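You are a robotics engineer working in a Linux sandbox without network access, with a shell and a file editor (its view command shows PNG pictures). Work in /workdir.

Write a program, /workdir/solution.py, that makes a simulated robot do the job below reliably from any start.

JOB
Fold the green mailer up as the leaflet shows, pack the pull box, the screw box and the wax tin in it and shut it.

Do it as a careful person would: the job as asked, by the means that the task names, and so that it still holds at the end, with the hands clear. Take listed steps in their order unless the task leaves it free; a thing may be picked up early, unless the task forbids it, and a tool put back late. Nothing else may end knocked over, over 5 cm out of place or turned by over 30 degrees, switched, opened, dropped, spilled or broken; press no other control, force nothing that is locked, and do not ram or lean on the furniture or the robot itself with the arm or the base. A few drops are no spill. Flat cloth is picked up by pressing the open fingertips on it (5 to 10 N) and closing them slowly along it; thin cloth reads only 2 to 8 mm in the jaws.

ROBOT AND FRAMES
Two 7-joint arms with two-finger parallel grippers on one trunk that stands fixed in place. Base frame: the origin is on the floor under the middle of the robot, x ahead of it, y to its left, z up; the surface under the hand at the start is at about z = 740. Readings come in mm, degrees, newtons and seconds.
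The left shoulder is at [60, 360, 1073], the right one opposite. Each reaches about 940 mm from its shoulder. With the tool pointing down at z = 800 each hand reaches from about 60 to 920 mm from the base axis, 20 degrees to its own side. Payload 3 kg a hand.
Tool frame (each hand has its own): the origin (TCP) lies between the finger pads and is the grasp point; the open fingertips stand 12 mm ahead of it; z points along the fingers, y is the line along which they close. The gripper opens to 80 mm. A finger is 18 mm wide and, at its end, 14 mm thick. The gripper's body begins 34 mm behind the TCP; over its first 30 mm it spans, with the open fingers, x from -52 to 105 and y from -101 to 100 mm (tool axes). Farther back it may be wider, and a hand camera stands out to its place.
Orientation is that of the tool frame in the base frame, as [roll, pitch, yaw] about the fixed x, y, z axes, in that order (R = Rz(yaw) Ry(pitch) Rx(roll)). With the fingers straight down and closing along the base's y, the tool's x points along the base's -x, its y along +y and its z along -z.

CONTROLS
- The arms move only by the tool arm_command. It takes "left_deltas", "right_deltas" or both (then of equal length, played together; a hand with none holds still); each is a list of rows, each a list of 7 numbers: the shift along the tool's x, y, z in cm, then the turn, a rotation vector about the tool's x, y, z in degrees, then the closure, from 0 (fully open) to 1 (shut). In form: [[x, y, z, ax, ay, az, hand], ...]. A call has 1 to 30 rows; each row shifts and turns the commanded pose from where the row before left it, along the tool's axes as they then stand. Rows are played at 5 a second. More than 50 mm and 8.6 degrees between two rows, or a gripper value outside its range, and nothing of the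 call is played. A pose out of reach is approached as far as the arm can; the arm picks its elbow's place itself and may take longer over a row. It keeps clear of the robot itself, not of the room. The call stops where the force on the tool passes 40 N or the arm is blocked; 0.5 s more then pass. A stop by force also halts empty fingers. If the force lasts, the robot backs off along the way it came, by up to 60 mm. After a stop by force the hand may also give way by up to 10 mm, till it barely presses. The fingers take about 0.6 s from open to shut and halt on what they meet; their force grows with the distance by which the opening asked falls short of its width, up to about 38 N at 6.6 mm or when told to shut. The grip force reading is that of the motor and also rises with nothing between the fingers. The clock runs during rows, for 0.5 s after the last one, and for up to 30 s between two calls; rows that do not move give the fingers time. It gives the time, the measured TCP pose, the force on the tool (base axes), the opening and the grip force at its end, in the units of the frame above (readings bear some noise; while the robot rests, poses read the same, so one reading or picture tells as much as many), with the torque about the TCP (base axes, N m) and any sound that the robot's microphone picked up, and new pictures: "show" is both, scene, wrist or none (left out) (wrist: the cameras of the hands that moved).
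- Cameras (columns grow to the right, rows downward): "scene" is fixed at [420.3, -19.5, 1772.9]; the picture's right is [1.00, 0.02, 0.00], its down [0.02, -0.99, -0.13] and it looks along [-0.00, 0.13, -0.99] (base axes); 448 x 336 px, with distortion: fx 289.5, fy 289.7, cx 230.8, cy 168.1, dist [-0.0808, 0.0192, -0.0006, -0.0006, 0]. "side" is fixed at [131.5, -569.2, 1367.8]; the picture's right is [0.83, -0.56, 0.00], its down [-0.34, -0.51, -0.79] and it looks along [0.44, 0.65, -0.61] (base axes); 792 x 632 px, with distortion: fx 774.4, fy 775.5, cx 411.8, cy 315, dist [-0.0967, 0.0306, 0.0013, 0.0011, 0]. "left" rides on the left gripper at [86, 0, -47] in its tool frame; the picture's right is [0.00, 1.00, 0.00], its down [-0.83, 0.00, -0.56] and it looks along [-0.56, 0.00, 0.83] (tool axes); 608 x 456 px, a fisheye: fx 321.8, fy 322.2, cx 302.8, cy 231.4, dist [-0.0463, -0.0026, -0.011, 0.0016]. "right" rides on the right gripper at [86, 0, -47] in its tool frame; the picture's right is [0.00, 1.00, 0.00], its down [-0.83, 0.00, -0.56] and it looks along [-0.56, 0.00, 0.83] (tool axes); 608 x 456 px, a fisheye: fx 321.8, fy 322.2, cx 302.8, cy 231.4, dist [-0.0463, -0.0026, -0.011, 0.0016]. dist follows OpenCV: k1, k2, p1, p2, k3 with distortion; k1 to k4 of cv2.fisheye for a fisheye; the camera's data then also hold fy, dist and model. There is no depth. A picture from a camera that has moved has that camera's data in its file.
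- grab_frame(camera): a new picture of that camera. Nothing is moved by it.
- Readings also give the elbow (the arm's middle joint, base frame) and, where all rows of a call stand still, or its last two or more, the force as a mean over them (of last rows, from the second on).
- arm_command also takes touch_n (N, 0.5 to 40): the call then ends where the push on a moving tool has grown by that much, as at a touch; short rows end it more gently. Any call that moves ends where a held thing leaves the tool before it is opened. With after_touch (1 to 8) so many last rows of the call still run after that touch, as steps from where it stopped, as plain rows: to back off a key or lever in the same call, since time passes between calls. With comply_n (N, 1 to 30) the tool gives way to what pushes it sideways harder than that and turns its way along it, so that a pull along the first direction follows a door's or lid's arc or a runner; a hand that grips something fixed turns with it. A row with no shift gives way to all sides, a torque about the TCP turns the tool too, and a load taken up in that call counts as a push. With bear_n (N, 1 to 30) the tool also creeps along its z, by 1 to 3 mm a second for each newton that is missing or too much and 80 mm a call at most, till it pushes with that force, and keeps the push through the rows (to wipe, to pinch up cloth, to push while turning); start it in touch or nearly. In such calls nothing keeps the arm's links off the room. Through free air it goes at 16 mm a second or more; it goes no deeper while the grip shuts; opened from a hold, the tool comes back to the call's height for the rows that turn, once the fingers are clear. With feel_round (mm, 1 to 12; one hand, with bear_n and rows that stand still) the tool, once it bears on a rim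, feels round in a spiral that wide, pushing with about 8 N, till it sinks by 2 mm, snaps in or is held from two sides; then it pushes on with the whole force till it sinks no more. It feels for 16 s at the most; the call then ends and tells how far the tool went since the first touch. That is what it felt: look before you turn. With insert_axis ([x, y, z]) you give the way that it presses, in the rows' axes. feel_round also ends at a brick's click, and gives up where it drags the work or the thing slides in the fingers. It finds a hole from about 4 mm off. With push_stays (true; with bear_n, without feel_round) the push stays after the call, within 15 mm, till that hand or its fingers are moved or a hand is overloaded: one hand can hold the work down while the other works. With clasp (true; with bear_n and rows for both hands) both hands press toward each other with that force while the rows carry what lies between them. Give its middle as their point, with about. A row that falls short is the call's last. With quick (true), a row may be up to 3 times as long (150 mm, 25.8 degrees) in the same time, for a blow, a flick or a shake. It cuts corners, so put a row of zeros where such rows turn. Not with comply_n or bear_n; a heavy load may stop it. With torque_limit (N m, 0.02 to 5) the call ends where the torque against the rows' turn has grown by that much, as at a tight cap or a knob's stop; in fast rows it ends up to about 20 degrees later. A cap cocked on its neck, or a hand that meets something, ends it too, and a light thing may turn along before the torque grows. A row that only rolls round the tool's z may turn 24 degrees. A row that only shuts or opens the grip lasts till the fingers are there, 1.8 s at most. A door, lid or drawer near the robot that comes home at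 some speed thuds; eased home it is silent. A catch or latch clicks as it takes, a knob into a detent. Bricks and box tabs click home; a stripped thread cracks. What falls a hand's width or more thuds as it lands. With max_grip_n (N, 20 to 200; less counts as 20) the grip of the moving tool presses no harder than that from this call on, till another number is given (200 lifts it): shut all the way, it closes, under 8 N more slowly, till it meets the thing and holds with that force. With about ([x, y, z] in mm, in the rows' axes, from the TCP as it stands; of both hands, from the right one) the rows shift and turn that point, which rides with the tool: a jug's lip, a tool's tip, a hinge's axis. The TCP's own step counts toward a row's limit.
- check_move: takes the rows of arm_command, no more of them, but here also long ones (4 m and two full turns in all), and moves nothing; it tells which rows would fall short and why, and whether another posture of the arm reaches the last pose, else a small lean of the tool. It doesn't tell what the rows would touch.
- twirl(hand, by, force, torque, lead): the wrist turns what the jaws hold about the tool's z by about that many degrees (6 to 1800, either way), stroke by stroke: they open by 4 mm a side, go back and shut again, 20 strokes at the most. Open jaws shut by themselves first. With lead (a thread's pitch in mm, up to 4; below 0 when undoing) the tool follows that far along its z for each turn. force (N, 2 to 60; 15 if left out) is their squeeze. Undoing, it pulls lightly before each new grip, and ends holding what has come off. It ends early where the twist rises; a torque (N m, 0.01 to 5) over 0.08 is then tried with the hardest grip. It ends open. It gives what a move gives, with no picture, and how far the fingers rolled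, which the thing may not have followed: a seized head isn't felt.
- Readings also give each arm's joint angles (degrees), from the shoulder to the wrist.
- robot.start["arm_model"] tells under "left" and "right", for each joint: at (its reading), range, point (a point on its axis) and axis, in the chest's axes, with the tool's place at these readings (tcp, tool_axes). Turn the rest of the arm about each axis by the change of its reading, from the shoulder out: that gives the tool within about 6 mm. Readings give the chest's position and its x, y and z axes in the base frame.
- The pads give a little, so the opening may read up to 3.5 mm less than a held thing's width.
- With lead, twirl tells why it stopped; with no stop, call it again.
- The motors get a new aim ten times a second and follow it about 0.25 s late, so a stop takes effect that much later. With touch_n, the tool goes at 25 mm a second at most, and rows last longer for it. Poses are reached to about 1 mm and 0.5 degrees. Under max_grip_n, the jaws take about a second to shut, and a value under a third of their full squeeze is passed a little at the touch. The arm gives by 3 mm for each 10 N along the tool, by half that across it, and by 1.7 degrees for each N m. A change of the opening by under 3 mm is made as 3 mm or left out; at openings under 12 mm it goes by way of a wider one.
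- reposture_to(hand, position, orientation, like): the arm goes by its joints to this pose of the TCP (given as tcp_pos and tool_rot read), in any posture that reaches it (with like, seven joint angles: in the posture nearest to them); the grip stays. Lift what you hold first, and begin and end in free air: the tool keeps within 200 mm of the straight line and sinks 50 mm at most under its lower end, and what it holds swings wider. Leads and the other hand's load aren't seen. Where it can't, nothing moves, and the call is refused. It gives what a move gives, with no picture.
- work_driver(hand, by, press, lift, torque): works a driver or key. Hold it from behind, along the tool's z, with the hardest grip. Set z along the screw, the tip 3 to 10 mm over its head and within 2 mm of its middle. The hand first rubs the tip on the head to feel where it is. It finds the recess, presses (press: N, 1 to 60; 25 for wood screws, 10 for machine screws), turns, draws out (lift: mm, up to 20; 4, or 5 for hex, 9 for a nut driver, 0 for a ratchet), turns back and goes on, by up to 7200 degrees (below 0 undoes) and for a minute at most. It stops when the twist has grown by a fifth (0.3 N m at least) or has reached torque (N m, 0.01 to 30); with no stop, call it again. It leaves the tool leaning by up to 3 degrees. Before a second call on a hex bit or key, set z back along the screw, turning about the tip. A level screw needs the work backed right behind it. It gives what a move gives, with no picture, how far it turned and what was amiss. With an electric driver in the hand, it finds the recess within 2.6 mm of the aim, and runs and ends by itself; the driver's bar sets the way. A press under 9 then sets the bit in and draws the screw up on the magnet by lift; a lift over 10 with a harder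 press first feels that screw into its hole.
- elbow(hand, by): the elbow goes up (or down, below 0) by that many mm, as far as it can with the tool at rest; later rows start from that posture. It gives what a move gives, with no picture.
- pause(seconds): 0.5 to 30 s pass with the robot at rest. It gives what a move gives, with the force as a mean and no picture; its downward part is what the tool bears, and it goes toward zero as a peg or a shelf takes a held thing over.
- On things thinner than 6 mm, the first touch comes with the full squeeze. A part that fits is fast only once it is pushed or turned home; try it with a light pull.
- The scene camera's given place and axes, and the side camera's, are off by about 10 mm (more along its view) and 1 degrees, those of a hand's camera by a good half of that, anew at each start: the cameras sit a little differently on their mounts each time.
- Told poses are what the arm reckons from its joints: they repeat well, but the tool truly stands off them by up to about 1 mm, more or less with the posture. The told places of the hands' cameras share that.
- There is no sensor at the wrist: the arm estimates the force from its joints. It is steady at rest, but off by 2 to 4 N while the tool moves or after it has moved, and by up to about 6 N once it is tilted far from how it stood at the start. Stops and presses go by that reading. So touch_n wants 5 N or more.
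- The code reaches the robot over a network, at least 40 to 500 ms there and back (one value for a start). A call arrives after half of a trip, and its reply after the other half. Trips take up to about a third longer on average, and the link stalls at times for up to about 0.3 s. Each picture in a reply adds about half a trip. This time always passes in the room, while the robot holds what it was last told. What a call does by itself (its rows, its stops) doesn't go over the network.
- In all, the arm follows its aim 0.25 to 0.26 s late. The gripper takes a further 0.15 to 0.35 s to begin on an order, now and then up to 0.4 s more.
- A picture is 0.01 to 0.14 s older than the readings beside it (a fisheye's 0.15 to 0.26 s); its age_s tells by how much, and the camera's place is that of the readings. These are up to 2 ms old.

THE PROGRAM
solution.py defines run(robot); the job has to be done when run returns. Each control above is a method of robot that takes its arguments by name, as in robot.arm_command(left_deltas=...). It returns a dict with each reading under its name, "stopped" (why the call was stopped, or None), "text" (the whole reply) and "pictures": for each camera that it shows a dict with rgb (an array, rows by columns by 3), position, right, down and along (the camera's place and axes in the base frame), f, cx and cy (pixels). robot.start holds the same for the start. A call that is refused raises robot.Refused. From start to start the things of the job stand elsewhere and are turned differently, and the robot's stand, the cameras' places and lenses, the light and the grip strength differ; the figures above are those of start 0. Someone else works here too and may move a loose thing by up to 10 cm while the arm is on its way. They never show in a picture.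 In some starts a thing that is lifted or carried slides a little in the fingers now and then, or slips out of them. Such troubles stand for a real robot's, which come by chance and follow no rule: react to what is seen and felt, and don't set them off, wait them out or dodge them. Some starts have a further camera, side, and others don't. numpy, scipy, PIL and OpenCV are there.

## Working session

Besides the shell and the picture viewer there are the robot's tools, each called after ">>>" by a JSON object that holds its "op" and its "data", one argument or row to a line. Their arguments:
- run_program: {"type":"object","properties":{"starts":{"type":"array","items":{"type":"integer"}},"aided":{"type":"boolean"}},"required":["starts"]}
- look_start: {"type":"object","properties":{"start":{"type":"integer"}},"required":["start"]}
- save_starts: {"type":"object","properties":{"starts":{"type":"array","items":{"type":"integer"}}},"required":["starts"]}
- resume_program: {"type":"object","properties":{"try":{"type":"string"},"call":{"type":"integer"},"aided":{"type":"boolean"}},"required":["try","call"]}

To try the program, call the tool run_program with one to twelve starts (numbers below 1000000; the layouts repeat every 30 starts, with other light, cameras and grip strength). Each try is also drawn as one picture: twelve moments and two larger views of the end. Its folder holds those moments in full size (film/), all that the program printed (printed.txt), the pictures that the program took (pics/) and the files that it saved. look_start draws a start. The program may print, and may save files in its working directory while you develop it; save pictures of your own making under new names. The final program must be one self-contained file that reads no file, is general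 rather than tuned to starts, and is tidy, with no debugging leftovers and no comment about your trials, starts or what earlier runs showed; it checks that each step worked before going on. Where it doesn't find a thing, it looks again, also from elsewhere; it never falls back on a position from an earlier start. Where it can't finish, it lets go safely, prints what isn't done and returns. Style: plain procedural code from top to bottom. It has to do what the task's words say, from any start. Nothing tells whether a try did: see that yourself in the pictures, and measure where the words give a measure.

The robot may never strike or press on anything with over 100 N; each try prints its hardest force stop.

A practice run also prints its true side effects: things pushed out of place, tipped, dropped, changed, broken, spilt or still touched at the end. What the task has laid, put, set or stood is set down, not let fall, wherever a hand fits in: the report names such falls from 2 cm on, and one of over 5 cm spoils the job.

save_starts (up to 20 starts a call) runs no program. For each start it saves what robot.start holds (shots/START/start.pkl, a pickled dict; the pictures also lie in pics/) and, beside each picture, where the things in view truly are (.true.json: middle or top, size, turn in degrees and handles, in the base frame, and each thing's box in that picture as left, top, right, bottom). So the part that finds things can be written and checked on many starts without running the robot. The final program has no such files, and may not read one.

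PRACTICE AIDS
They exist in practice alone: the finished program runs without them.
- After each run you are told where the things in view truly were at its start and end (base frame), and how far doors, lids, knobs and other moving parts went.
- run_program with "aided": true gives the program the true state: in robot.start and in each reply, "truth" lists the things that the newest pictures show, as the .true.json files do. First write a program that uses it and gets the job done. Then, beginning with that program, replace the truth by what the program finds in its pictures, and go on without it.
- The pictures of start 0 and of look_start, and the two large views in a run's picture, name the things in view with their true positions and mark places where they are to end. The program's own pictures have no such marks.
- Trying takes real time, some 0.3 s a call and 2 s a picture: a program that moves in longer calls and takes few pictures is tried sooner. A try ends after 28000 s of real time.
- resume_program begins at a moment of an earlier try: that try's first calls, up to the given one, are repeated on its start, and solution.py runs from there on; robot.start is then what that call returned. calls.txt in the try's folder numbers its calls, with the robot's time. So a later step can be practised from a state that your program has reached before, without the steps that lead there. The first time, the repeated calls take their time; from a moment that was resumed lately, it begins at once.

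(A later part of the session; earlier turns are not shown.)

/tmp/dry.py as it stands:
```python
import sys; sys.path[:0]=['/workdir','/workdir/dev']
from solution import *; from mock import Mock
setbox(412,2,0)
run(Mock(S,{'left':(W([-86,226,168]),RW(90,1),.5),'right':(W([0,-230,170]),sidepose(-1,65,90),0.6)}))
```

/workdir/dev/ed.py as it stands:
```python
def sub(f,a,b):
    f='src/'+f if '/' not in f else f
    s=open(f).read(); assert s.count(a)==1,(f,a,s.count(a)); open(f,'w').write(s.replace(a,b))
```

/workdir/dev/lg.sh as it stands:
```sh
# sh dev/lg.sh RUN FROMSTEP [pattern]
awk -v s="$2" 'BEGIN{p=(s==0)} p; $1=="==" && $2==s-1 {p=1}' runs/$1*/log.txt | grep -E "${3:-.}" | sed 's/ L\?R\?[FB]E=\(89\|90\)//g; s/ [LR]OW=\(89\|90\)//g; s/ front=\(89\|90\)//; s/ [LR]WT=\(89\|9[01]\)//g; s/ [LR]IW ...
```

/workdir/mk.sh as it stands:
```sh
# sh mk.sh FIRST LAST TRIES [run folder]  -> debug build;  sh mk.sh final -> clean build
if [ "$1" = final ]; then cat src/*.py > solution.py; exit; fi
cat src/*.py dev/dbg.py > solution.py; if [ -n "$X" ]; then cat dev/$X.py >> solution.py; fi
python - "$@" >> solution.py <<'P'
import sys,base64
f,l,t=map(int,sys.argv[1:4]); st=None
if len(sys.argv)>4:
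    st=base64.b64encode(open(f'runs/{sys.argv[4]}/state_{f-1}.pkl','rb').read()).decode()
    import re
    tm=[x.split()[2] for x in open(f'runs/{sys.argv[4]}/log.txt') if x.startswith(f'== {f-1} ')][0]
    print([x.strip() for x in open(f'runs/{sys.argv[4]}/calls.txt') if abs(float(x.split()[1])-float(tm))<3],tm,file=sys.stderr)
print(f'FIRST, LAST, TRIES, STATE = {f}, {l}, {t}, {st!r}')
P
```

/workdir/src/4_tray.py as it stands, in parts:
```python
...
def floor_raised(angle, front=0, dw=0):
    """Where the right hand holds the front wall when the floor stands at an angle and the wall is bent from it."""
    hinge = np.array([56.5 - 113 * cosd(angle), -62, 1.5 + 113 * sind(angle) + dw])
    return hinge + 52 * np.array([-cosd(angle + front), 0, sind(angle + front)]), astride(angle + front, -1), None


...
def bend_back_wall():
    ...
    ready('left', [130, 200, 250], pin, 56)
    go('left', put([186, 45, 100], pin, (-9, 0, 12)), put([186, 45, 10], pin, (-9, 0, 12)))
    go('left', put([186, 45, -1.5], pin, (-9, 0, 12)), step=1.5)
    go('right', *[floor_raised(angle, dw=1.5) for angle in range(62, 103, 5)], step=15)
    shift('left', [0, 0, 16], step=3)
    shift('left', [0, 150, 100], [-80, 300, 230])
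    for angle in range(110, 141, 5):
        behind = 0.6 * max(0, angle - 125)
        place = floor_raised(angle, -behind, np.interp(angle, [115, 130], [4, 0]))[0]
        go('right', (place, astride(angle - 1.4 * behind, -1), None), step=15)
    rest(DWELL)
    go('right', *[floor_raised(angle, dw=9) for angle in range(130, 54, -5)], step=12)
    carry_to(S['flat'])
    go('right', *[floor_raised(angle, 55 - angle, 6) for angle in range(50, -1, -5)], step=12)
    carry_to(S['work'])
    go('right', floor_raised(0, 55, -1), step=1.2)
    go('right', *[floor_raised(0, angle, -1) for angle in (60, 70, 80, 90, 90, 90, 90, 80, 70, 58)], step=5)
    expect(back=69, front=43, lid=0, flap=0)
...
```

```bash
cd /workdir; grep -a -B7 -A32 "passed its" runs/078_start63/log.txt | cut -c1-200; echo; for f in runs/06[4-9]_*/log.txt runs/07[0-4]_*/log.txt; do echo $f $(grep -a "bend_back_wall" $f | grep -a -E "t(9[5-9]|1[0-9][0-9])\)" | grep -a -o -E "F[0-9]+ \([0-9,t-]+" | sed 's/ (.*,t/@/' | head -7); done
```

```text
  fit v101 q=1.00 (416.7,0.4,0.5)  | (418,0,742,1,t0) 
  213 take_front_edge:853 l(78.8,-15.7,44.4) w79.5 F4 (418,0,742,1,t0) 
  217 take_front_edge:854 l(79.2,-15.7,16.6) w79.2 F17 (418,0,742,1,t0) 
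  219 lift_front_edge:810 l(79.2,-15.7,16.6) w79.2 F17 r(-87.1,-64.2,24.0) w76.0 F1 (418,0,742,1,t0) 
  222 lift_front_edge:811 l(79.2,-15.8,16.6) w79.2 F17 r(-83.0,-63.5,13.8) w76.4 F6 (418,0,742,1,t0) 
  TEXT 223.9 stopped in row 7 (left hand): the force on the tool passed its limit at 40 N (the readings are from after the stop); the commanded pose is now the measured one
  224 lift_front_edge:813 l(79.7,-15.6,17.0) w79.4 F1 r(-76.2,-63.8,14.1) w76.0 F1 (418,0,741,1,t0) 
  226 lift_front_edge:813 l(79.7,-16.0,16.5) w79.1 F17 r(-76.7,-63.8,14.1) w76.0 F1 (419,0,742,1,t0) 
  228 lift_front_edge:813 l(80.6,-16.1,16.5) w79.2 F15 r(-74.5,-63.5,14.0) w76.9 F12 (419,0,741,1,t0) 
  229 lift_front_edge:816 l(82.5,-16.9,16.5) w79.2 F13 r(-71.6,-63.5,13.8) w77.1 F11 (422,0,742,0,t0) 
  236 lift_front_edge:817 l(84.0,-16.7,16.9) w79.2 F12 r(-48.0,-63.7,98.7) w76.9 F10 (430,0,767,1,t27) front=7 back=27
  240 lift_front_edge:817 l(84.3,-16.7,16.9) w79.2 F12 r(-24.0,-63.4,130.7) w76.9 F11 (438,0,778,1,t40) front=7 back=40 ROW=2
  245 lift_front_edge:818 l(84.3,-16.7,16.8) w79.2 F12 r(-23.9,-63.4,130.7) w76.9 F11 (438,0,778,1,t40) front=7 back=40 ROW=2
  250 lift_front_edge:819 l(83.9,-16.7,16.7) w79.4 F13 r(-94.9,-64.1,67.1) w76.0 F2 (426,0,757,1,t16) back=16 LOW=2 ROW=2
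  257 fork_front_edge:829 l(83.9,-16.7,16.8) w79.4 F14 r(-59.0,-62.1,125.7) w40.2 F4 (436,0,777,1,t38) front=3 back=38 LOW=2 ROW=2
  259 fork_front_edge:829 l(83.8,-16.8,16.8) w79.4 F13 r(-43.8,-61.7,141.2) w40.2 F4 (441,0,782,1,t45) front=4 back=45 LOW=2 ROW=2
  260 fork_front_edge:830 l(83.9,-16.7,16.8) w79.4 F14 r(-39.4,-62.0,136.9) w40.3 F6 (440,0,781,0,t45) front=5 back=44 LOW=2 ROW=2
  261 fork_front_edge:831 l(83.9,-16.7,16.8) w79.4 F14 r(-38.5,-62.1,136.6) w2.5 F5 (445,0,786,0,t51) front=4 back=51 LOW=2 ROW=2
  263 take_front_edge:860 l(79.7,-16.6,29.4) w79.5 F2 r(-38.0,-62.1,136.6) w2.5 F4 (449,0,789,1,t48) front=6 back=43 lid=5
  266 take_front_edge:861 l(78.6,213.1,229.2) w79.5 F2 r(-37.9,-62.1,136.7) w2.5 F2 (450,0,790,1,t47) front=7 back=42
  267 carry_to:844 l(103.6,214.4,229.2) w79.5 F2 r(-37.4,-61.6,136.4) w2.5 F2 (425,0,790,0,t46) front=8 back=40
  267 bend_back_wall:877 r(-37.9,-62.1,136.4) w2.5 F2 (425,-1,790,0,t46) front=8 back=40
  270 bend_back_wall:877 r(-37.9,-62.0,136.4) w2.5 F2 (425,0,791,0,t46) front=8 back=39
  272 bend_back_wall:877 r(-37.9,-62.1,136.4) w2.5 F2 (425,-1,791,0,t46) front=8 back=39
  275 bend_back_wall:878 l(186.1,46.8,25.2) w55.4 F3 r(-37.9,-62.1,136.4) w2.5 F3 (425,-1,791,0,t45) front=8 back=39 lid=5
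  277 bend_back_wall:879 l(187.0,46.9,17.0) w55.6 F14 r(-37.5,-62.1,136.1) w2.5 F2 (426,-1,791,0,t46) front=8 back=37 lid=8
  280 bend_back_wall:880 l(187.2,46.9,17.0) w55.6 F14 r(92.6,-61.8,169.4) w2.5 F10 (468,-1,798,0,t93) front=8 back=93
  282 bend_back_wall:881 l(186.4,46.6,29.7) w55.4 F3 r(92.5,-61.8,169.4) w2.5 F10 (468,-1,798,0,t93) front=8 back=93
  285 bend_back_wall:882 r(92.7,-61.8,169.4) w2.5 F11 (468,-1,798,0,t93) front=8 back=93
  286 bend_back_wall:886 r(115.0,-61.9,165.8) w2.5 F10 (476,-1,797,0,t101) front=9 back=101
  287 bend_back_wall:886 r(129.0,-61.8,161.7) w2.5 F11 (480,-1,796,0,t106) front=9 back=105
  TEXT astray 287.3 right 7.2 F11
  288 bend_back_wall:886 r(144.2,-61.8,156.1) w2.5 F17 (485,-1,795,0,t111) front=9 back=111
  TEXT astray 288.5 right 10.4 F17
  290 bend_back_wall:886 r(147.0,-62.0,131.1) w2.5 F3 (466,0,784,0,t132) front=-6 back=132
  TEXT astray 289.6 right 8.0 F3
  291 bend_back_wall:886 r(159.4,-62.0,128.8) w2.5 F4 (476,0,783,0,t134) front=-7 back=133
  292 bend_back_wall:886 r(168.4,-62.0,122.6) w2.5 F6 (481,-1,781,0,t138) front=-9 back=136 lid=2

runs/064_start11/log.txt F7@95 F7@95 F6@95 F10@102 F9@107 F13@113 F6@124
runs/064_start12/log.txt F15@101 F16@106 F20@112 F6@126 F6@132 F6@137 F10@141
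runs/064_start13/log.txt F7@95 F7@95 F7@102 F11@107 F16@113 F6@124 F5@131
runs/064_start14/log.txt F9@102 F10@107 F13@113 F5@124 F5@130 F5@135 F8@140
runs/064_start25/log.txt F3@102 F9@107 F15@112 F8@123 F6@130 F7@135 F10@139
runs/064_start5/log.txt F5@95 F4@95 F4@95 F5@103 F7@107 F11@113 F3@123
runs/066_start47/log.txt
runs/067_start47/log.txt F10@102 F13@107 F19@112 F5@126 F5@132 F3@137 F8@143
runs/068_start13/log.txt
runs/069_start46/log.txt F5@95 F6@102 F8@107 F11@112 F6@123 F7@129 F8@134
runs/069_start47/log.txt F10@101 F13@106 F21@112 F5@126 F6@131 F5@136 F8@141
runs/069_start48/log.txt F7@101 F11@106 F15@112 F4@124 F6@130 F7@135 F11@139
runs/069_start59/log.txt F7@102 F11@106 F13@111 F7@129 F9@135 F10@139 F13@144
runs/070_start47/log.txt F7@102 F13@107 F18@112 F5@124 F5@131 F6@136 F8@141
runs/070_start59/log.txt F12@102 F16@106 F20@112 F9@124 F9@130 F8@135 F12@140
runs/071_start47/log.txt
runs/072_start13/log.txt
runs/074_start63/log.txt F5@102 F11@107 F6@115 F2@124 F2@130 F4@136 F7@141
runs/074_start68/log.txt F8@95 F9@95 F7@102 F10@107 F14@113 F5@124 F7@130
runs/074_start69/log.txt F8@95 F6@95 F7@103 F9@107 F15@113 F3@124 F6@130
runs/074_start72/log.txt F10@102 F13@107 F18@112 F6@125 F6@131 F7@136 F11@140
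```

```bash
cd /workdir; python - <<'E'
import sys; sys.path.insert(0,'dev')
from ed import sub
sub('4_tray.py', """        place = floor_raised(angle, -behind, np.interp(angle, [115, 130], [4, 0]))[0]
""", """        ahead = np.interp(angle, [120, 140], [14, 0])  # the hinge slides back only once the floor leans well over
        place = floor_raised(angle, -behind, np.interp(angle, [120, 135], [2.5, 0]))[0] + [ahead, 0, 0]
""")
E
python dev/dry.py 445 420 390 715 3 3 | grep -i "easel\|==" ; sh mk.sh 0 4 3
```

```text
== raise the back wall 138
```

>>> {"op": "run_program", "data": {
  "starts": [63,69,47,72,12,59],
  "aided": true
}}

```text
start 63: the program ran to its end; ended at 380 s after 176 calls; force stops 0; side effects: none; picture: runs/079_start63/film.png
truly, at the start (base frame, mm): green mailer middle [380.0, 25.0, 741.0], turned -63.0 degrees; pull box middle [516.0, 303.0, 753.0], turned 109.0 degrees; green mailer inside top [384.0, 27.0, 743.0], turned -63.0 degrees; screw box middle [409.0, -283.0, 748.0], turned -119.0 degrees; wax tin middle [553.0, -294.0, 749.0], turned -89.0 degrees; green mailer lid middle [533.0, 101.0, 741.0], turned to -0.0 degrees (shut 90.0, open 0.0); green mailer left lid wing middle [487.0, 194.0, 741.0], turned to 0.0 degrees (shut 90.0, open 0.0); green mailer back wall middle [457.0, 63.0, 741.0], turned to -0.0 degrees (shut 90.0, open 0.0); green mailer tuck flap middle [605.0, 137.0, 741.0], turned to -0.0 degrees (shut 90.0, open 0.0); green mailer left back ear middle [405.0, 165.0, 741.0], turned to 0.0 degrees (shut 90.0, open 0.0); green mailer right lid wing middle [580.0, 9.0, 741.0], turned to 0.0 degrees (shut 90.0, open 0.0); green mailer right inner wall middle [464.0, -144.0, 741.0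], turned to 0.0 degrees (shut 90.0, open 0.0); green mailer right back ear middle [507.0, -40.0, 741.0], turned to 0.0 degrees (shut 90.0, open 0.0); green mailer left outer wall middle [325.0, 135.0, 741.0], turned to -0.0 degrees (shut 90.0, open 0.0); green mailer left wall top middle [310.0, 164.0, 741.0], turned to 0.0 degrees (shut 90.0, open 0.0); green mailer right wall top middle [450.0, -115.0, 741.0], turned to 0.0 degrees (shut 90.0, open 0.0)
truly, at the end (base frame, mm): green mailer middle [451.0, -1.0, 741.0], turned -89.0 degrees; pull box middle [520.0, 439.0, 753.0], turned 180.0 degrees; green mailer inside top [455.0, 0.0, 743.0], turned -89.0 degrees; screw box middle [440.0, -439.0, 748.0], turned -90.0 degrees; wax tin middle [559.0, -440.0, 749.0], turned -89.0 degrees; green mailer left lid wing middle [547.0, 105.0, 849.0], turned to 0.3 degrees (shut 90.0, open 0.0); green mailer right lid wing middle [550.0, -103.0, 849.0], turned to 0.2 degrees (shut 90.0, open 0.0); green mailer tuck flap middle [577.0, 2.0, 923.0], turned to 1.0 degrees (shut 90.0, open 0.0); green mailer lid middle [548.0, 1.0, 848.0], turned to 0.3 degrees (shut 90.0, open 0.0); green mailer right front ear middle [386.0, -114.0, 770.0], turned to -26.0 degrees (shut 90.0, open 0.0); green mailer left front ear middle [382.0, 111.0, 770.0], turned to -26.0 degrees (shut 90.0, open 0.0); green mailer left back ear middle [516.0, 115.0, 768.0], turned to 0.0 degrees (shut 90.0, open 0.0); green mailer right back ear middle [519.0, -114.0, 768.0], turned to 0.0 degrees (shut 90.0, open 0.0); green mailer right wall top middle [453.0, -156.0, 742.0], turned to 0.0 degrees (shut 90.0, open 0.0); green mailer right inner wall middle [454.0, -189.0, 742.0], turned to -0.0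 degrees (shut 90.0, open 0.0); green mailer left inner wall middle [448.0, 188.0, 742.0], turned to -0.0 degrees (shut 90.0, open 0.0)
truly, parts that move: green mailer lid turns from 90 (shut) to 0 (open) degrees: -0 at the start, -0 to 7.6 on the way, 0.3 at the end; green mailer left lid wing turns from 90 (shut) to 0 (open) degrees: 0 at the start, 0 to 0.3 on the way, 0.3 at the end; green mailer back wall turns from 90 (shut) to 0 (open) degrees: -0 at the start, -0 to 138 on the way, 68.7 at the end; green mailer tuck flap turns from 90 (shut) to 0 (open) degrees: -0 at the start, -0 to 1.1 on the way, 1 at the end; green mailer left back ear turns from 90 (shut) to 0 (open) degrees: 0 at the start, 0 to 0.1 on the way, 0 at the end; green mailer right lid wing turns from 90 (shut) to 0 (open) degrees: 0 at the start, 0 to 0.2 on the way, 0.2 at the end; green mailer right inner wall turns from 90 (shut) to 0 (open) degrees: 0 at the start, 0 to 0 on the way, -0 at the end; green mailer right back ear turns from 90 (shut) to 0 (open) degrees: 0 at the start, -0.3 to 0.1 on the way, 0 at the end
ok

start 69: the program ran to its end; ended at 361 s after 159 calls; force stops 0; side effects: none; picture: runs/079_start69/film.png
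truly, at the start (base frame, mm): green mailer middle [381.0, 79.0, 741.0], turned -118.0 degrees; pull box middle [496.0, 419.0, 753.0], turned -63.0 degrees; green mailer inside top [385.0, 77.0, 743.0], turned -118.0 degrees; screw box middle [425.0, -209.0, 748.0], turned -102.0 degrees; wax tin middle [503.0, -251.0, 749.0], turned -99.0 degrees; green mailer tuck flap middle [603.0, -39.0, 741.0], turned to -0.0 degrees (shut 90.0, open 0.0); green mailer right lid wing middle [484.0, -93.0, 741.0], turned to 0.0 degrees (shut 90.0, open 0.0); mailer leaflet middle [820.0, -5.0, 873.0], turned -93.0 degrees; green mailer lid middle [532.0, -1.0, 741.0], turned to -0.0 degrees (shut 90.0, open 0.0); green mailer left inner wall middle [470.0, 245.0, 741.0], turned to 0.0 degrees (shut 90.0, open 0.0); green mailer left wall top middle [454.0, 217.0, 741.0], turned to 0.0 degrees (shut 90.0, open 0.0); green mailer right back ear middle [402.0, -62.0, 741.0], turned to 0.0 degrees (shut 90.0, open 0.0); green mailer left back ear middle [510.0, 141.0, 741.0], turned to 0.0 degrees (shut 90.0, open 0.0); green mailer left outer wall middle [439.0, 188.0, 741.0], turned to -0.0 degrees (shut 90.0, open 0.0); green mailer back wall middle [458.0, 39.0, 741.0], turned to -0.0 degrees (shut 90.0, open 0.0); green mailer left lid wing middle [581.0, 90.0, 741.0], turned to 0.0 degrees (shut 90.0, open 0.0)
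truly, at the end (base frame, mm): green mailer middle [455.0, 0.0, 741.0], turned -89.0 degrees; pull box middle [496.0, 419.0, 753.0], turned -63.0 degrees; green mailer inside top [459.0, 0.0, 743.0], turned -89.0 degrees; screw box middle [621.0, -440.0, 748.0], turned -90.0 degrees; wax tin middle [499.0, -440.0, 749.0], turned -99.0 degrees; green mailer left lid wing middle [550.0, 106.0, 849.0], turned to 0.3 degrees (shut 90.0, open 0.0); green mailer right lid wing middle [555.0, -101.0, 849.0], turned to 0.2 degrees (shut 90.0, open 0.0); green mailer tuck flap middle [581.0, 3.0, 923.0], turned to 0.8 degrees (shut 90.0, open 0.0); green mailer lid middle [552.0, 3.0, 848.0], turned to 0.3 degrees (shut 90.0, open 0.0); green mailer right front ear middle [391.0, -114.0, 770.0], turned to -24.9 degrees (shut 90.0, open 0.0); green mailer left front ear middle [385.0, 111.0, 770.0], turned to -24.9 degrees (shut 90.0, open 0.0); green mailer left back ear middle [519.0, 117.0, 768.0], turned to -0.0 degrees (shut 90.0, open 0.0); green mailer right back ear middle [524.0, -113.0, 768.0], turned to 0.1 degrees (shut 90.0, open 0.0); green mailer left wall top middle [451.0, 156.0, 742.0], turned to 0.3 degrees (shut 90.0, open 0.0); green mailer left inner wall middle [450.0, 188.0, 742.0], turned to -0.0 degrees (shut 90.0, open 0.0); green mailer right wall top middle [458.0, -156.0, 742.0], turned to -0.0 degrees (shut 90.0, open 0.0)
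truly, parts that move: green mailer tuck flap turns from 90 (shut) to 0 (open) degrees: -0 at the start, -0 to 0.9 on the way, 0.8 at the end; green mailer right lid wing turns from 90 (shut) to 0 (open) degrees: 0 at the start, 0 to 0.2 on the way, 0.2 at the end; green mailer lid turns from 90 (shut) to 0 (open) degrees: -0 at the start, -0 to 7.8 on the way, 0.3 at the end; green mailer left inner wall turns from 90 (shut) to 0 (open) degrees: 0 at the start, 0 to 0 on the way, -0 at the end; green mailer left wall top turns from 90 (shut) to 0 (open) degrees: 0 at the start, 0 to 0.3 on the way, 0.3 at the end; green mailer right back ear turns from 90 (shut) to 0 (open) degrees: 0 at the start, -0.2 to 0.8 on the way, 0.1 at the end; green mailer left back ear turns from 90 (shut) to 0 (open) degrees: 0 at the start, 0 to 0.2 on the way, -0 at the end; green mailer left outer wall turns from 90 (shut) to 0 (open) degrees: -0 at the start, -0.9 to 2 on the way, -0 at the end
ok

start 47: the program ran to its end; ended at 371 s after 175 calls; force stops 0; side effects: none; picture: runs/079_start47/film.png
truly, at the start (base frame, mm): green mailer middle [420.0, 69.0, 741.0], turned -115.0 degrees; pull box middle [446.0, 342.0, 753.0], turned 125.0 degrees; green mailer inside top [424.0, 67.0, 743.0], turned -115.0 degrees; screw box middle [388.0, -276.0, 748.0], turned -113.0 degrees; wax tin middle [549.0, -277.0, 749.0], turned -59.0 degrees; green mailer left back ear middle [545.0, 137.0, 741.0], turned to 0.0 degrees (shut 90.0, open 0.0); green mailer left wall top middle [486.0, 210.0, 741.0], turned to 0.0 degrees (shut 90.0, open 0.0); green mailer left inner wall middle [500.0, 239.0, 741.0], turned to 0.0 degrees (shut 90.0, open 0.0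); green mailer left outer wall middle [472.0, 180.0, 741.0], turned to -0.0 degrees (shut 90.0, open 0.0); green mailer left lid wing middle [619.0, 90.0, 741.0], turned to 0.0 degrees (shut 90.0, open 0.0); green mailer left front ear middle [392.0, 209.0, 741.0], turned to -0.0 degrees (shut 90.0, open 0.0); green mailer back wall middle [498.0, 32.0, 741.0], turned to -0.0 degrees (shut 90.0, open 0.0); green mailer lid middle [575.0, -3.0, 741.0], turned to -0.0 degrees (shut 90.0, open 0.0); green mailer front wall middle [342.0, 105.0, 741.0], turned to 0.0 degrees (shut 90.0, open 0.0); green mailer tuck flap middle [648.0, -37.0, 741.0], turned to -0.0 degrees (shut 90.0, open 0.0); green mailer right lid wing middle [531.0, -97.0, 741.0], turned to 0.0 degrees (shut 90.0, open 0.0)
truly, at the end (base frame, mm): green mailer middle [435.0, -1.0, 741.0], turned -89.0 degrees; pull box middle [441.0, 440.0, 753.0], turned 180.0 degrees; green mailer inside top [439.0, -1.0, 743.0], turned -89.0 degrees; screw box middle [440.0, -480.0, 748.0], turned -90.0 degrees; wax tin middle [539.0, -441.0, 749.0], turned -59.0 degrees; green mailer left lid wing middle [532.0, 104.0, 849.0], turned to 0.3 degrees (shut 90.0, open 0.0); green mailer right lid wing middle [535.0, -103.0, 849.0], turned to 0.2 degrees (shut 90.0, open 0.0); green mailer tuck flap middle [561.0, 1.0, 923.0], turned to 0.9 degrees (shut 90.0, open 0.0); green mailer lid middle [533.0, 1.0, 848.0], turned to 0.4 degrees (shut 90.0, open 0.0); green mailer right front ear middle [370.0, -114.0, 770.0], turned to -26.6 degrees (shut 90.0, open 0.0); green mailer left front ear middle [366.0, 110.0, 770.0], turned to -26.6 degrees (shut 90.0, open 0.0); green mailer left back ear middle [500.0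, 115.0, 768.0], turned to -0.0 degrees (shut 90.0, open 0.0); green mailer right back ear middle [504.0, -115.0, 768.0], turned to 0.1 degrees (shut 90.0, open 0.0); green mailer left inner wall middle [432.0, 187.0, 742.0], turned to -0.0 degrees (shut 90.0, open 0.0); green mailer left wall top middle [433.0, 155.0, 742.0], turned to 0.3 degrees (shut 90.0, open 0.0); green mailer right wall top middle [438.0, -157.0, 742.0], turned to 0.0 degrees (shut 90.0, open 0.0)
truly, parts that move: green mailer left back ear turns from 90 (shut) to 0 (open) degrees: 0 at the start, 0 to 0.1 on the way, -0 at the end; green mailer left wall top turns from 90 (shut) to 0 (open) degrees: 0 at the start, 0 to 0.3 on the way, 0.3 at the end; green mailer left inner wall turns from 90 (shut) to 0 (open) degrees: 0 at the start, 0 to 0 on the way, -0 at the end; green mailer left outer wall turns from 90 (shut) to 0 (open) degrees: -0 at the start, -1 to 2.6 on the way, 0 at the end; green mailer left lid wing turns from 90 (shut) to 0 (open) degrees: 0 at the start, 0 to 0.3 on the way, 0.3 at the end; green mailer left front ear turns from 90 (shut) to 0 (open) degrees: -0 at the start, -49.4 to 0.1 on the way, -26.6 at the end; green mailer back wall turns from 90 (shut) to 0 (open) degrees: -0 at the start, -0 to 138 on the way, 68.7 at the end; green mailer lid turns from 90 (shut) to 0 (open) degrees: -0 at the start, -0 to 8.3 on the way, 0.4 at the end
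ok

start 72: the program ran to its end; ended at 439 s after 195 calls; force stops 0; side effects: none; picture: runs/079_start72/film.png
truly, at the start (base frame, mm): green mailer middle [399.0, 92.0, 741.0], turned -86.0 degrees; pull box middle [524.0, 343.0, 753.0], turned -174.0 degrees; green mailer inside top [403.0, 92.0, 743.0], turned -86.0 degrees; screw box middle [439.0, -258.0, 748.0], turned -104.0 degrees; wax tin middle [547.0, -245.0, 749.0], turned -64.0 degrees; green mailer left back ear middle [476.0, 212.0, 741.0], turned to 0.0 degrees (shut 90.0, open 0.0); green mailer left lid wing middle [563.0, 207.0, 741.0], turned to 0.0 degrees (shut 90.0, open 0.0); green mailer left outer wall middle [391.0, 215.0, 741.0], turned to -0.0 degrees (shut 90.0, open 0.0); green mailer left wall top middle [389.0, 247.0, 741.0], turned to 0.0 degrees (shut 90.0, open 0.0); green mailer left inner wall middle [386.0, 280.0, 741.0], turned to 0.0 degrees (shut 90.0, open 0.0); green mailer back wall middle [485.0, 98.0, 741.0], turned to -0.0 degrees (shut 90.0, open 0.0); green mailer lid middle [569.0, 103.0, 741.0], turned to -0.0 degrees (shut 90.0, open 0.0); green mailer left front ear middle [307.0, 201.0, 741.0], turned to -0.0 degrees (shut 90.0, open 0.0); green mailer tuck flap middle [649.0, 108.0, 741.0], turned to -0.0 degrees (shut 90.0, open 0.0); green mailer front wall middle [313.0, 86.0, 741.0], turned to 0.0 degrees (shut 90.0, open 0.0); green mailer right lid wing middle [576.0, 0.0, 741.0], turned to 0.0 degrees (shut 90.0, open 0.0)
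truly, at the end (base frame, mm): green mailer middle [456.0, 0.0, 741.0], turned -89.0 degrees; pull box middle [520.0, 440.0, 753.0], turned -180.0 degrees; green mailer inside top [460.0, 0.0, 743.0], turned -89.0 degrees; screw box middle [442.0, -440.0, 748.0], turned -89.0 degrees; wax tin middle [640.0, -441.0, 749.0], turned -60.0 degrees; green mailer left lid wing middle [552.0, 104.0, 849.0], turned to 0.4 degrees (shut 90.0, open 0.0); green mailer right lid wing middle [555.0, -103.0, 849.0], turned to 0.2 degrees (shut 90.0, open 0.0); green mailer tuck flap middle [582.0, 1.0, 923.0], turned to 0.9 degrees (shut 90.0, open 0.0); green mailer lid middle [553.0, 1.0, 848.0], turned to 0.4 degrees (shut 90.0, open 0.0); green mailer right front ear middle [391.0, -114.0, 770.0], turned to -23.4 degrees (shut 90.0, open 0.0); green mailer left front ear middle [388.0, 112.0, 770.0], turned to -23.4 degrees (shut 90.0, open 0.0); green mailer left back ear middle [521.0, 115.0, 768.0], turned to 0.2 degrees (shut 90.0, open 0.0); green mailer right back ear middle [524.0, -115.0, 768.0], turned to 0.0 degrees (shut 90.0, open 0.0); green mailer left wall top middle [454.0, 155.0, 742.0], turned to 0.3 degrees (shut 90.0, open 0.0); green mailer left inner wall middle [454.0, 188.0, 742.0], turned to -0.0 degrees (shut 90.0, open 0.0); green mailer right wall top middle [457.0, -156.0, 742.0], turned to 0.0 degrees (shut 90.0, open 0.0)
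truly, parts that move: green mailer left back ear turns from 90 (shut) to 0 (open) degrees: 0 at the start, 0 to 0.2 on the way, 0.2 at the end; green mailer left lid wing turns from 90 (shut) to 0 (open) degrees: 0 at the start, 0 to 0.5 on the way, 0.4 at the end; green mailer left outer wall turns from 90 (shut) to 0 (open) degrees: -0 at the start, -1 to 2.3 on the way, 0 at the end; green mailer left wall top turns from 90 (shut) to 0 (open) degrees: 0 at the start, 0 to 0.3 on the way, 0.3 at the end; green mailer left inner wall turns from 90 (shut) to 0 (open) degrees: 0 at the start, 0 to 0 on the way, -0 at the end; green mailer back wall turns from 90 (shut) to 0 (open) degrees: -0 at the start, -0 to 138.1 on the way, 68.8 at the end; green mailer lid turns from 90 (shut) to 0 (open) degrees: -0 at the start, -0 to 7.8 on the way, 0.4 at the end; green mailer left front ear turns from 90 (shut) to 0 (open) degrees: -0 at the start, -44.3 to -0 on the way, -23.4 at the end
Could not clear the space round it: the fingers missed the wax tin
ok

start 12: the program ran to its end; ended at 385 s after 176 calls; force stops 0; side effects: none; picture: runs/079_start12/film.png
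truly, at the start (base frame, mm): green mailer middle [399.0, 92.0, 741.0], turned -86.0 degrees; pull box middle [524.0, 343.0, 753.0], turned -174.0 degrees; green mailer inside top [403.0, 92.0, 743.0], turned -86.0 degrees; screw box middle [439.0, -258.0, 748.0], turned -104.0 degrees; wax tin middle [547.0, -245.0, 749.0], turned -64.0 degrees; green mailer left lid wing middle [563.0, 207.0, 741.0], turned to 0.0 degrees (shut 90.0, open 0.0); green mailer left back ear middle [476.0, 212.0, 741.0], turned to 0.0 degrees (shut 90.0, open 0.0); green mailer left wall top middle [389.0, 247.0, 741.0], turned to 0.0 degrees (shut 90.0, open 0.0); green mailer left inner wall middle [386.0, 280.0, 741.0], turned to 0.0 degrees (shut 90.0, open 0.0); green mailer left outer wall middle [391.0, 215.0, 741.0], turned to -0.0 degrees (shut 90.0, open 0.0); green mailer lid middle [569.0, 103.0, 741.0], turned to -0.0 degrees (shut 90.0, open 0.0); green mailer back wall middle [485.0, 98.0, 741.0], turned to -0.0 degrees (shut 90.0, open 0.0); green mailer tuck flap middle [649.0, 108.0, 741.0], turned to -0.0 degrees (shut 90.0, open 0.0); mailer leaflet middle [830.0, 168.0, 873.0], turned -93.0 degrees; green mailer right inner wall middle [411.0, -96.0, 741.0], turned to 0.0 degrees (shut 90.0, open 0.0); green mailer left front ear middle [307.0, 201.0, 741.0], turned to -0.0 degrees (shut 90.0, open 0.0)
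truly, at the end (base frame, mm): green mailer middle [456.0, 0.0, 742.0], turned -89.0 degrees; pull box middle [521.0, 440.0, 753.0], turned 180.0 degrees; green mailer inside top [460.0, 0.0, 743.0], turned -89.0 degrees; screw box middle [440.0, -480.0, 748.0], turned -90.0 degrees; wax tin middle [539.0, -440.0, 749.0], turned -64.0 degrees; green mailer left lid wing middle [551.0, 105.0, 849.0], turned to 0.3 degrees (shut 90.0, open 0.0); green mailer right lid wing middle [555.0, -102.0, 849.0], turned to 0.2 degrees (shut 90.0, open 0.0); green mailer tuck flap middle [582.0, 2.0, 923.0], turned to 0.9 degrees (shut 90.0, open 0.0); green mailer lid middle [553.0, 2.0, 848.0], turned to 0.3 degrees (shut 90.0, open 0.0); green mailer right front ear middle [391.0, -114.0, 770.0], turned to -25.4 degrees (shut 90.0, open 0.0); green mailer left front ear middle [387.0, 111.0, 770.0], turned to -25.4 degrees (shut 90.0, open 0.0); green mailer right back ear middle [525.0, -114.0, 768.0], turned to 0.1 degrees (shut 90.0, open 0.0); green mailer left back ear middle [520.0, 116.0, 768.0], turned to 0.0 degrees (shut 90.0, open 0.0); green mailer right wall top middle [459.0, -156.0, 742.0], turned to 0.0 degrees (shut 90.0, open 0.0); green mailer right inner wall middle [459.0, -188.0, 742.0], turned to -0.0 degrees (shut 90.0, open 0.0); green mailer left inner wall middle [452.0, 188.0, 742.0], turned to -0.0 degrees (shut 90.0, open 0.0)
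truly, parts that move: green mailer left lid wing turns from 90 (shut) to 0 (open) degrees: 0 at the start, 0 to 0.3 on the way, 0.3 at the end; green mailer left back ear turns from 90 (shut) to 0 (open) degrees: 0 at the start, 0 to 0.1 on the way, 0 at the end; green mailer left wall top turns from 90 (shut) to 0 (open) degrees: 0 at the start, 0 to 0.4 on the way, 0.4 at the end; green mailer left inner wall turns from 90 (shut) to 0 (open) degrees: 0 at the start, 0 to 0 on the way, -0 at the end; green mailer left outer wall turns from 90 (shut) to 0 (open) degrees: -0 at the start, -1 to 1.7 on the way, -0 at the end; green mailer lid turns from 90 (shut) to 0 (open) degrees: -0 at the start, -0 to 8.1 on the way, 0.3 at the end; green mailer back wall turns from 90 (shut) to 0 (open) degrees: -0 at the start, -0 to 138 on the way, 68.8 at the end; green mailer tuck flap turns from 90 (shut) to 0 (open) degrees: -0 at the start, -0 to 1 on the way, 0.9 at the end
ok

start 59: the program ran to its end; ended at 432 s after 196 calls; force stops 0; side effects: none; picture: runs/079_start59/film.png
truly, at the start (base frame, mm): green mailer middle [427.0, -127.0, 741.0], turned -77.0 degrees; pull box middle [527.0, 225.0, 753.0], turned 112.0 degrees; green mailer inside top [431.0, -126.0, 743.0], turned -77.0 degrees; screw box middle [464.0, -397.0, 748.0], turned -86.0 degrees; wax tin middle [531.0, -396.0, 749.0], turned -80.0 degrees; green mailer left back ear middle [485.0, 4.0, 741.0], turned to 0.0 degrees (shut 90.0, open 0.0); green mailer right inner wall middle [468.0, -311.0, 741.0], turned to 0.0 degrees (shut 90.0, open 0.0); green mailer left wall top middle [393.0, 25.0, 741.0], turned to 0.0 degrees (shut 90.0, open 0.0); green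 mailer left inner wall middle [386.0, 57.0, 741.0], turned to 0.0 degrees (shut 90.0, open 0.0); green mailer left lid wing middle [572.0, 11.0, 741.0], turned to 0.0 degrees (shut 90.0, open 0.0); green mailer left outer wall middle [400.0, -7.0, 741.0], turned to -0.0 degrees (shut 90.0, open 0.0); green mailer right wall top middle [461.0, -279.0, 741.0], turned to 0.0 degrees (shut 90.0, open 0.0); green mailer right outer wall middle [454.0, -247.0, 741.0], turned to -0.0 degrees (shut 90.0, open 0.0); green mailer right front ear middle [369.0, -257.0, 741.0], turned to -0.0 degrees (shut 90.0, open 0.0); green mailer back wall middle [511.0, -108.0, 741.0], turned to -0.0 degrees (shut 90.0, open 0.0); green mailer lid middle [593.0, -90.0, 741.0], turned to -0.0 degrees (shut 90.0, open 0.0)
truly, at the end (base frame, mm): green mailer middle [456.0, 1.0, 741.0], turned -89.0 degrees; pull box middle [520.0, 440.0, 753.0], turned 180.0 degrees; green mailer inside top [460.0, 1.0, 743.0], turned -89.0 degrees; screw box middle [441.0, -440.0, 748.0], turned -90.0 degrees; wax tin middle [559.0, -440.0, 749.0], turned -80.0 degrees; green mailer left lid wing middle [552.0, 106.0, 849.0], turned to 0.3 degrees (shut 90.0, open 0.0); green mailer right lid wing middle [556.0, -101.0, 849.0], turned to 0.2 degrees (shut 90.0, open 0.0); green mailer tuck flap middle [582.0, 3.0, 923.0], turned to 1.0 degrees (shut 90.0, open 0.0); green mailer lid middle [554.0, 2.0, 848.0], turned to 0.3 degrees (shut 90.0, open 0.0); green mailer right front ear middle [392.0, -113.0, 770.0], turned to -24.8 degrees (shut 90.0, open 0.0); green mailer left front ear middle [388.0, 112.0, 770.0], turned to -24.8 degrees (shut 90.0, open 0.0); green mailer left back ear middle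 [521.0, 117.0, 768.0], turned to 0.1 degrees (shut 90.0, open 0.0); green mailer right back ear middle [525.0, -113.0, 768.0], turned to 0.0 degrees (shut 90.0, open 0.0); green mailer left inner wall middle [453.0, 189.0, 742.0], turned to -0.0 degrees (shut 90.0, open 0.0); green mailer left wall top middle [454.0, 156.0, 742.0], turned to 0.3 degrees (shut 90.0, open 0.0); green mailer right wall top middle [459.0, -155.0, 742.0], turned to -0.0 degrees (shut 90.0, open 0.0)
truly, parts that move: green mailer left back ear turns from 90 (shut) to 0 (open) degrees: 0 at the start, 0 to 0.1 on the way, 0.1 at the end; green mailer right inner wall turns from 90 (shut) to 0 (open) degrees: 0 at the start, 0 to 0 on the way, -0 at the end; green mailer left wall top turns from 90 (shut) to 0 (open) degrees: 0 at the start, 0 to 0.3 on the way, 0.3 at the end; green mailer left inner wall turns from 90 (shut) to 0 (open) degrees: 0 at the start, 0 to 0 on the way, -0 at the end; green mailer left lid wing turns from 90 (shut) to 0 (open) degrees: 0 at the start, 0 to 0.3 on the way, 0.3 at the end; green mailer left outer wall turns from 90 (shut) to 0 (open) degrees: -0 at the start, -1 to 1.9 on the way, 0 at the end; green mailer right wall top turns from 90 (shut) to 0 (open) degrees: 0 at the start, 0 to 0 on the way, -0 at the end; green mailer right outer wall turns from 90 (shut) to 0 (open) degrees: -0 at the start, -2.6 to 2.7 on the way, 0 at the end
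Could not clear the space round it: stopped in row 6 (left hand): the held thing left the tool; the commanded pose is now the measured one
ok
```

```bash
cd /workdir; for f in runs/079_*/log.txt; do echo $f $(grep -a "bend_back_wall" $f | grep -a -E "t(9[5-9]|1[0-9][0-9])\)" | grep -a -o -E "F[0-9]+ \([0-9,t-]+" | sed 's/ (.*,t/@/' | head -9); grep -a -E "TEXT|fit.*front" $f | cut -c1-200; done; sh dev/lg.sh 079_start47 3 bend_back | tail -20
```

```text
runs/079_start12/log.txt F8@107 F8@113 F9@118 F4@125 F6@131 F5@136 F13@139 F13@140
  fit v19 q=1.02 (453.4,0.7,0.6) back=69 front=41 lid=1 flap=0 | (454,0,741,0,t0) 
  fit v21 q=1.01 (455.6,0.3,1.5) back=69 lid=0 flap=0 front=92 LFE=-26 RFE=-26 | (456,0,742,1,t0) LFE=-25 RFE=-25
runs/079_start47/log.txt F6@108 F5@113 F4@118 F4@125 F3@130 F6@136 F13@139 F12@139
  fit v19 q=1.03 (433.4,0.2,0.5) back=69 front=40 lid=1 flap=-0 | (433,-1,741,0,t0) 
  fit v21 q=1.02 (435.6,-0.1,1.1) back=69 lid=0 flap=-0 front=93 LFE=-28 RFE=-28 | (435,-1,741,1,t0) LFE=-27 RFE=-27
runs/079_start59/log.txt F10@107 F8@112 F10@118 F6@125 F7@130 F9@135 F17@138 F16@138
  TEXT 132.8 stopped in row 6 (left hand): the held thing left the tool; the commanded pose is now the measured one
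  fit v21 q=1.03 (454.2,0.6,0.2) back=68 front=40 lid=1 flap=1 | (454,1,742,0,t0) 
  fit v23 q=1.02 (457.1,0.3,0.9) back=69 lid=0 flap=1 front=91 LFE=-24 RFE=-25 | (456,1,741,1,t0) LFE=-25 RFE=-25
runs/079_start63/log.txt F6@108 F5@113 F4@118 F4@125 F4@131 F5@136 F13@139 F11@139
  fit v19 q=1.01 (448.4,0.1,0.2) back=68 front=41 lid=1 flap=-0 | (449,0,741,0,t0) 
  fit v21 q=1.00 (450.4,-0.7,0.8) back=69 lid=0 flap=-0 front=91 LFE=-25 RFE=-26 | (451,-1,741,1,t0) LFE=-26 RFE=-26
runs/079_start69/log.txt F4@108 F8@113 F8@118 F4@126 F5@131 F6@136 F15@139 F15@139
  fit v17 q=0.99 (452.5,1.4,0.9) back=69 front=40 lid=1 flap=-0 | (453,1,741,1,t0) 
  fit v19 q=1.01 (454.8,1.0,1.7) back=69 lid=1 flap=-0 front=91 LFE=-25 RFE=-26 | (455,0,741,1,t0) LFE=-25 RFE=-25
runs/079_start72/log.txt F9@108 F8@113 F10@118 F7@125 F6@131 F9@136 F14@139 F13@140
  fit v21 q=0.98 (452.9,-0.0,-0.2) back=69 front=40 lid=1 flap=0 | (453,1,741,0,t0) 
  fit v23 q=1.00 (455.5,-1.0,0.6) back=69 lid=0 flap=0 front=90 LFE=-24 RFE=-24 | (456,0,741,1,t0) LFE=-23 RFE=-23
  234 bend_back_wall:878 l(186.1,45.7,24.7) w56.0 F2 r(-37.6,-62.0,136.3) w2.6 F4 (410,-2,791,0,t46) front=8 back=39 lid=6
  236 bend_back_wall:879 l(185.7,46.0,17.7) w56.0 F14 r(-37.3,-62.3,136.0) w2.6 F3 (410,-2,791,0,t46) front=8 back=38 lid=8
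  239 bend_back_wall:880 l(185.8,46.1,17.7) w56.0 F14 r(91.2,-62.7,169.0) w2.6 F13 (452,-2,798,0,t93) front=8 back=93
  241 bend_back_wall:881 l(185.8,46.0,28.8) w56.0 F4 r(91.7,-62.5,169.0) w2.6 F12 (452,-2,798,0,t94) front=8 back=94
  244 bend_back_wall:882 r(91.7,-62.2,169.0) w2.6 F12 (452,-1,798,0,t94) front=8 back=94
  245 bend_back_wall:887 r(128.1,-62.2,161.6) w2.6 F6 (467,-1,796,0,t108) front=2 back=108
  246 bend_back_wall:887 r(141.3,-61.6,156.4) w2.6 F5 (471,-1,794,0,t113) front=2 back=112
  247 bend_back_wall:887 r(154.9,-61.6,149.7) w2.6 F4 (475,-1,792,0,t118) front=2 back=118
  248 bend_back_wall:887 r(162.2,-62.1,139.6) w2.6 F4 (473,-1,788,0,t125) back=125
  248 bend_back_wall:887 r(168.3,-62.1,132.6) w2.6 F3 (474,-1,785,0,t130) front=-4 back=130
  249 bend_back_wall:887 r(173.9,-61.9,124.4) w2.6 F6 (474,-1,781,0,t136) front=-7 back=135
  250 bend_back_wall:887 r(179.8,-62.1,118.8) w2.6 F13 (476,-1,780,0,t139) front=-8 back=138 ROW=-3
  271 bend_back_wall:888 r(179.8,-62.0,118.6) w2.6 F12 (476,-1,780,0,t139) front=-8 back=138 ROW=-3
  277 bend_back_wall:889 r(-19.7,-62.4,156.3) w2.4 F4 (405,-1,796,0,t64) back=69
  278 bend_back_wall:889 r(-37.7,-62.6,145.7) w2.4 F5 (400,-2,792,0,t57) front=-2 back=69
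  282 bend_back_wall:891 r(-86.0,-62.2,50.4) w2.6 F6 (409,-1,744,0,t3) front=50 back=68
  285 bend_back_wall:893 r(-86.5,-62.0,44.9) w2.6 F9 (435,-1,741,0,t0) front=52 back=68
  289 bend_back_wall:894 r(-84.6,-61.1,47.1) w2.6 F10 (434,-1,741,0,t0) front=55 back=68
  291 bend_back_wall:896 r(-85.2,-61.5,47.6) w43.7 F4 (433,-1,741,0,t0) front=42 back=69
  294 bend_back_wall:897 r(-114.1,-62.2,144.0) w43.7 F4 (433,-1,741,0,t0) front=42 back=69
```

```bash
cd /workdir; sh mk.sh final; python -c "import ast;ast.parse(open('solution.py').read())"; wc -l solution.py; grep -c "debug\|truth" solution.py; diff -r dev/src_073 src | grep -c '^[<>]'
```

```text
1381 solution.py
0
42
```

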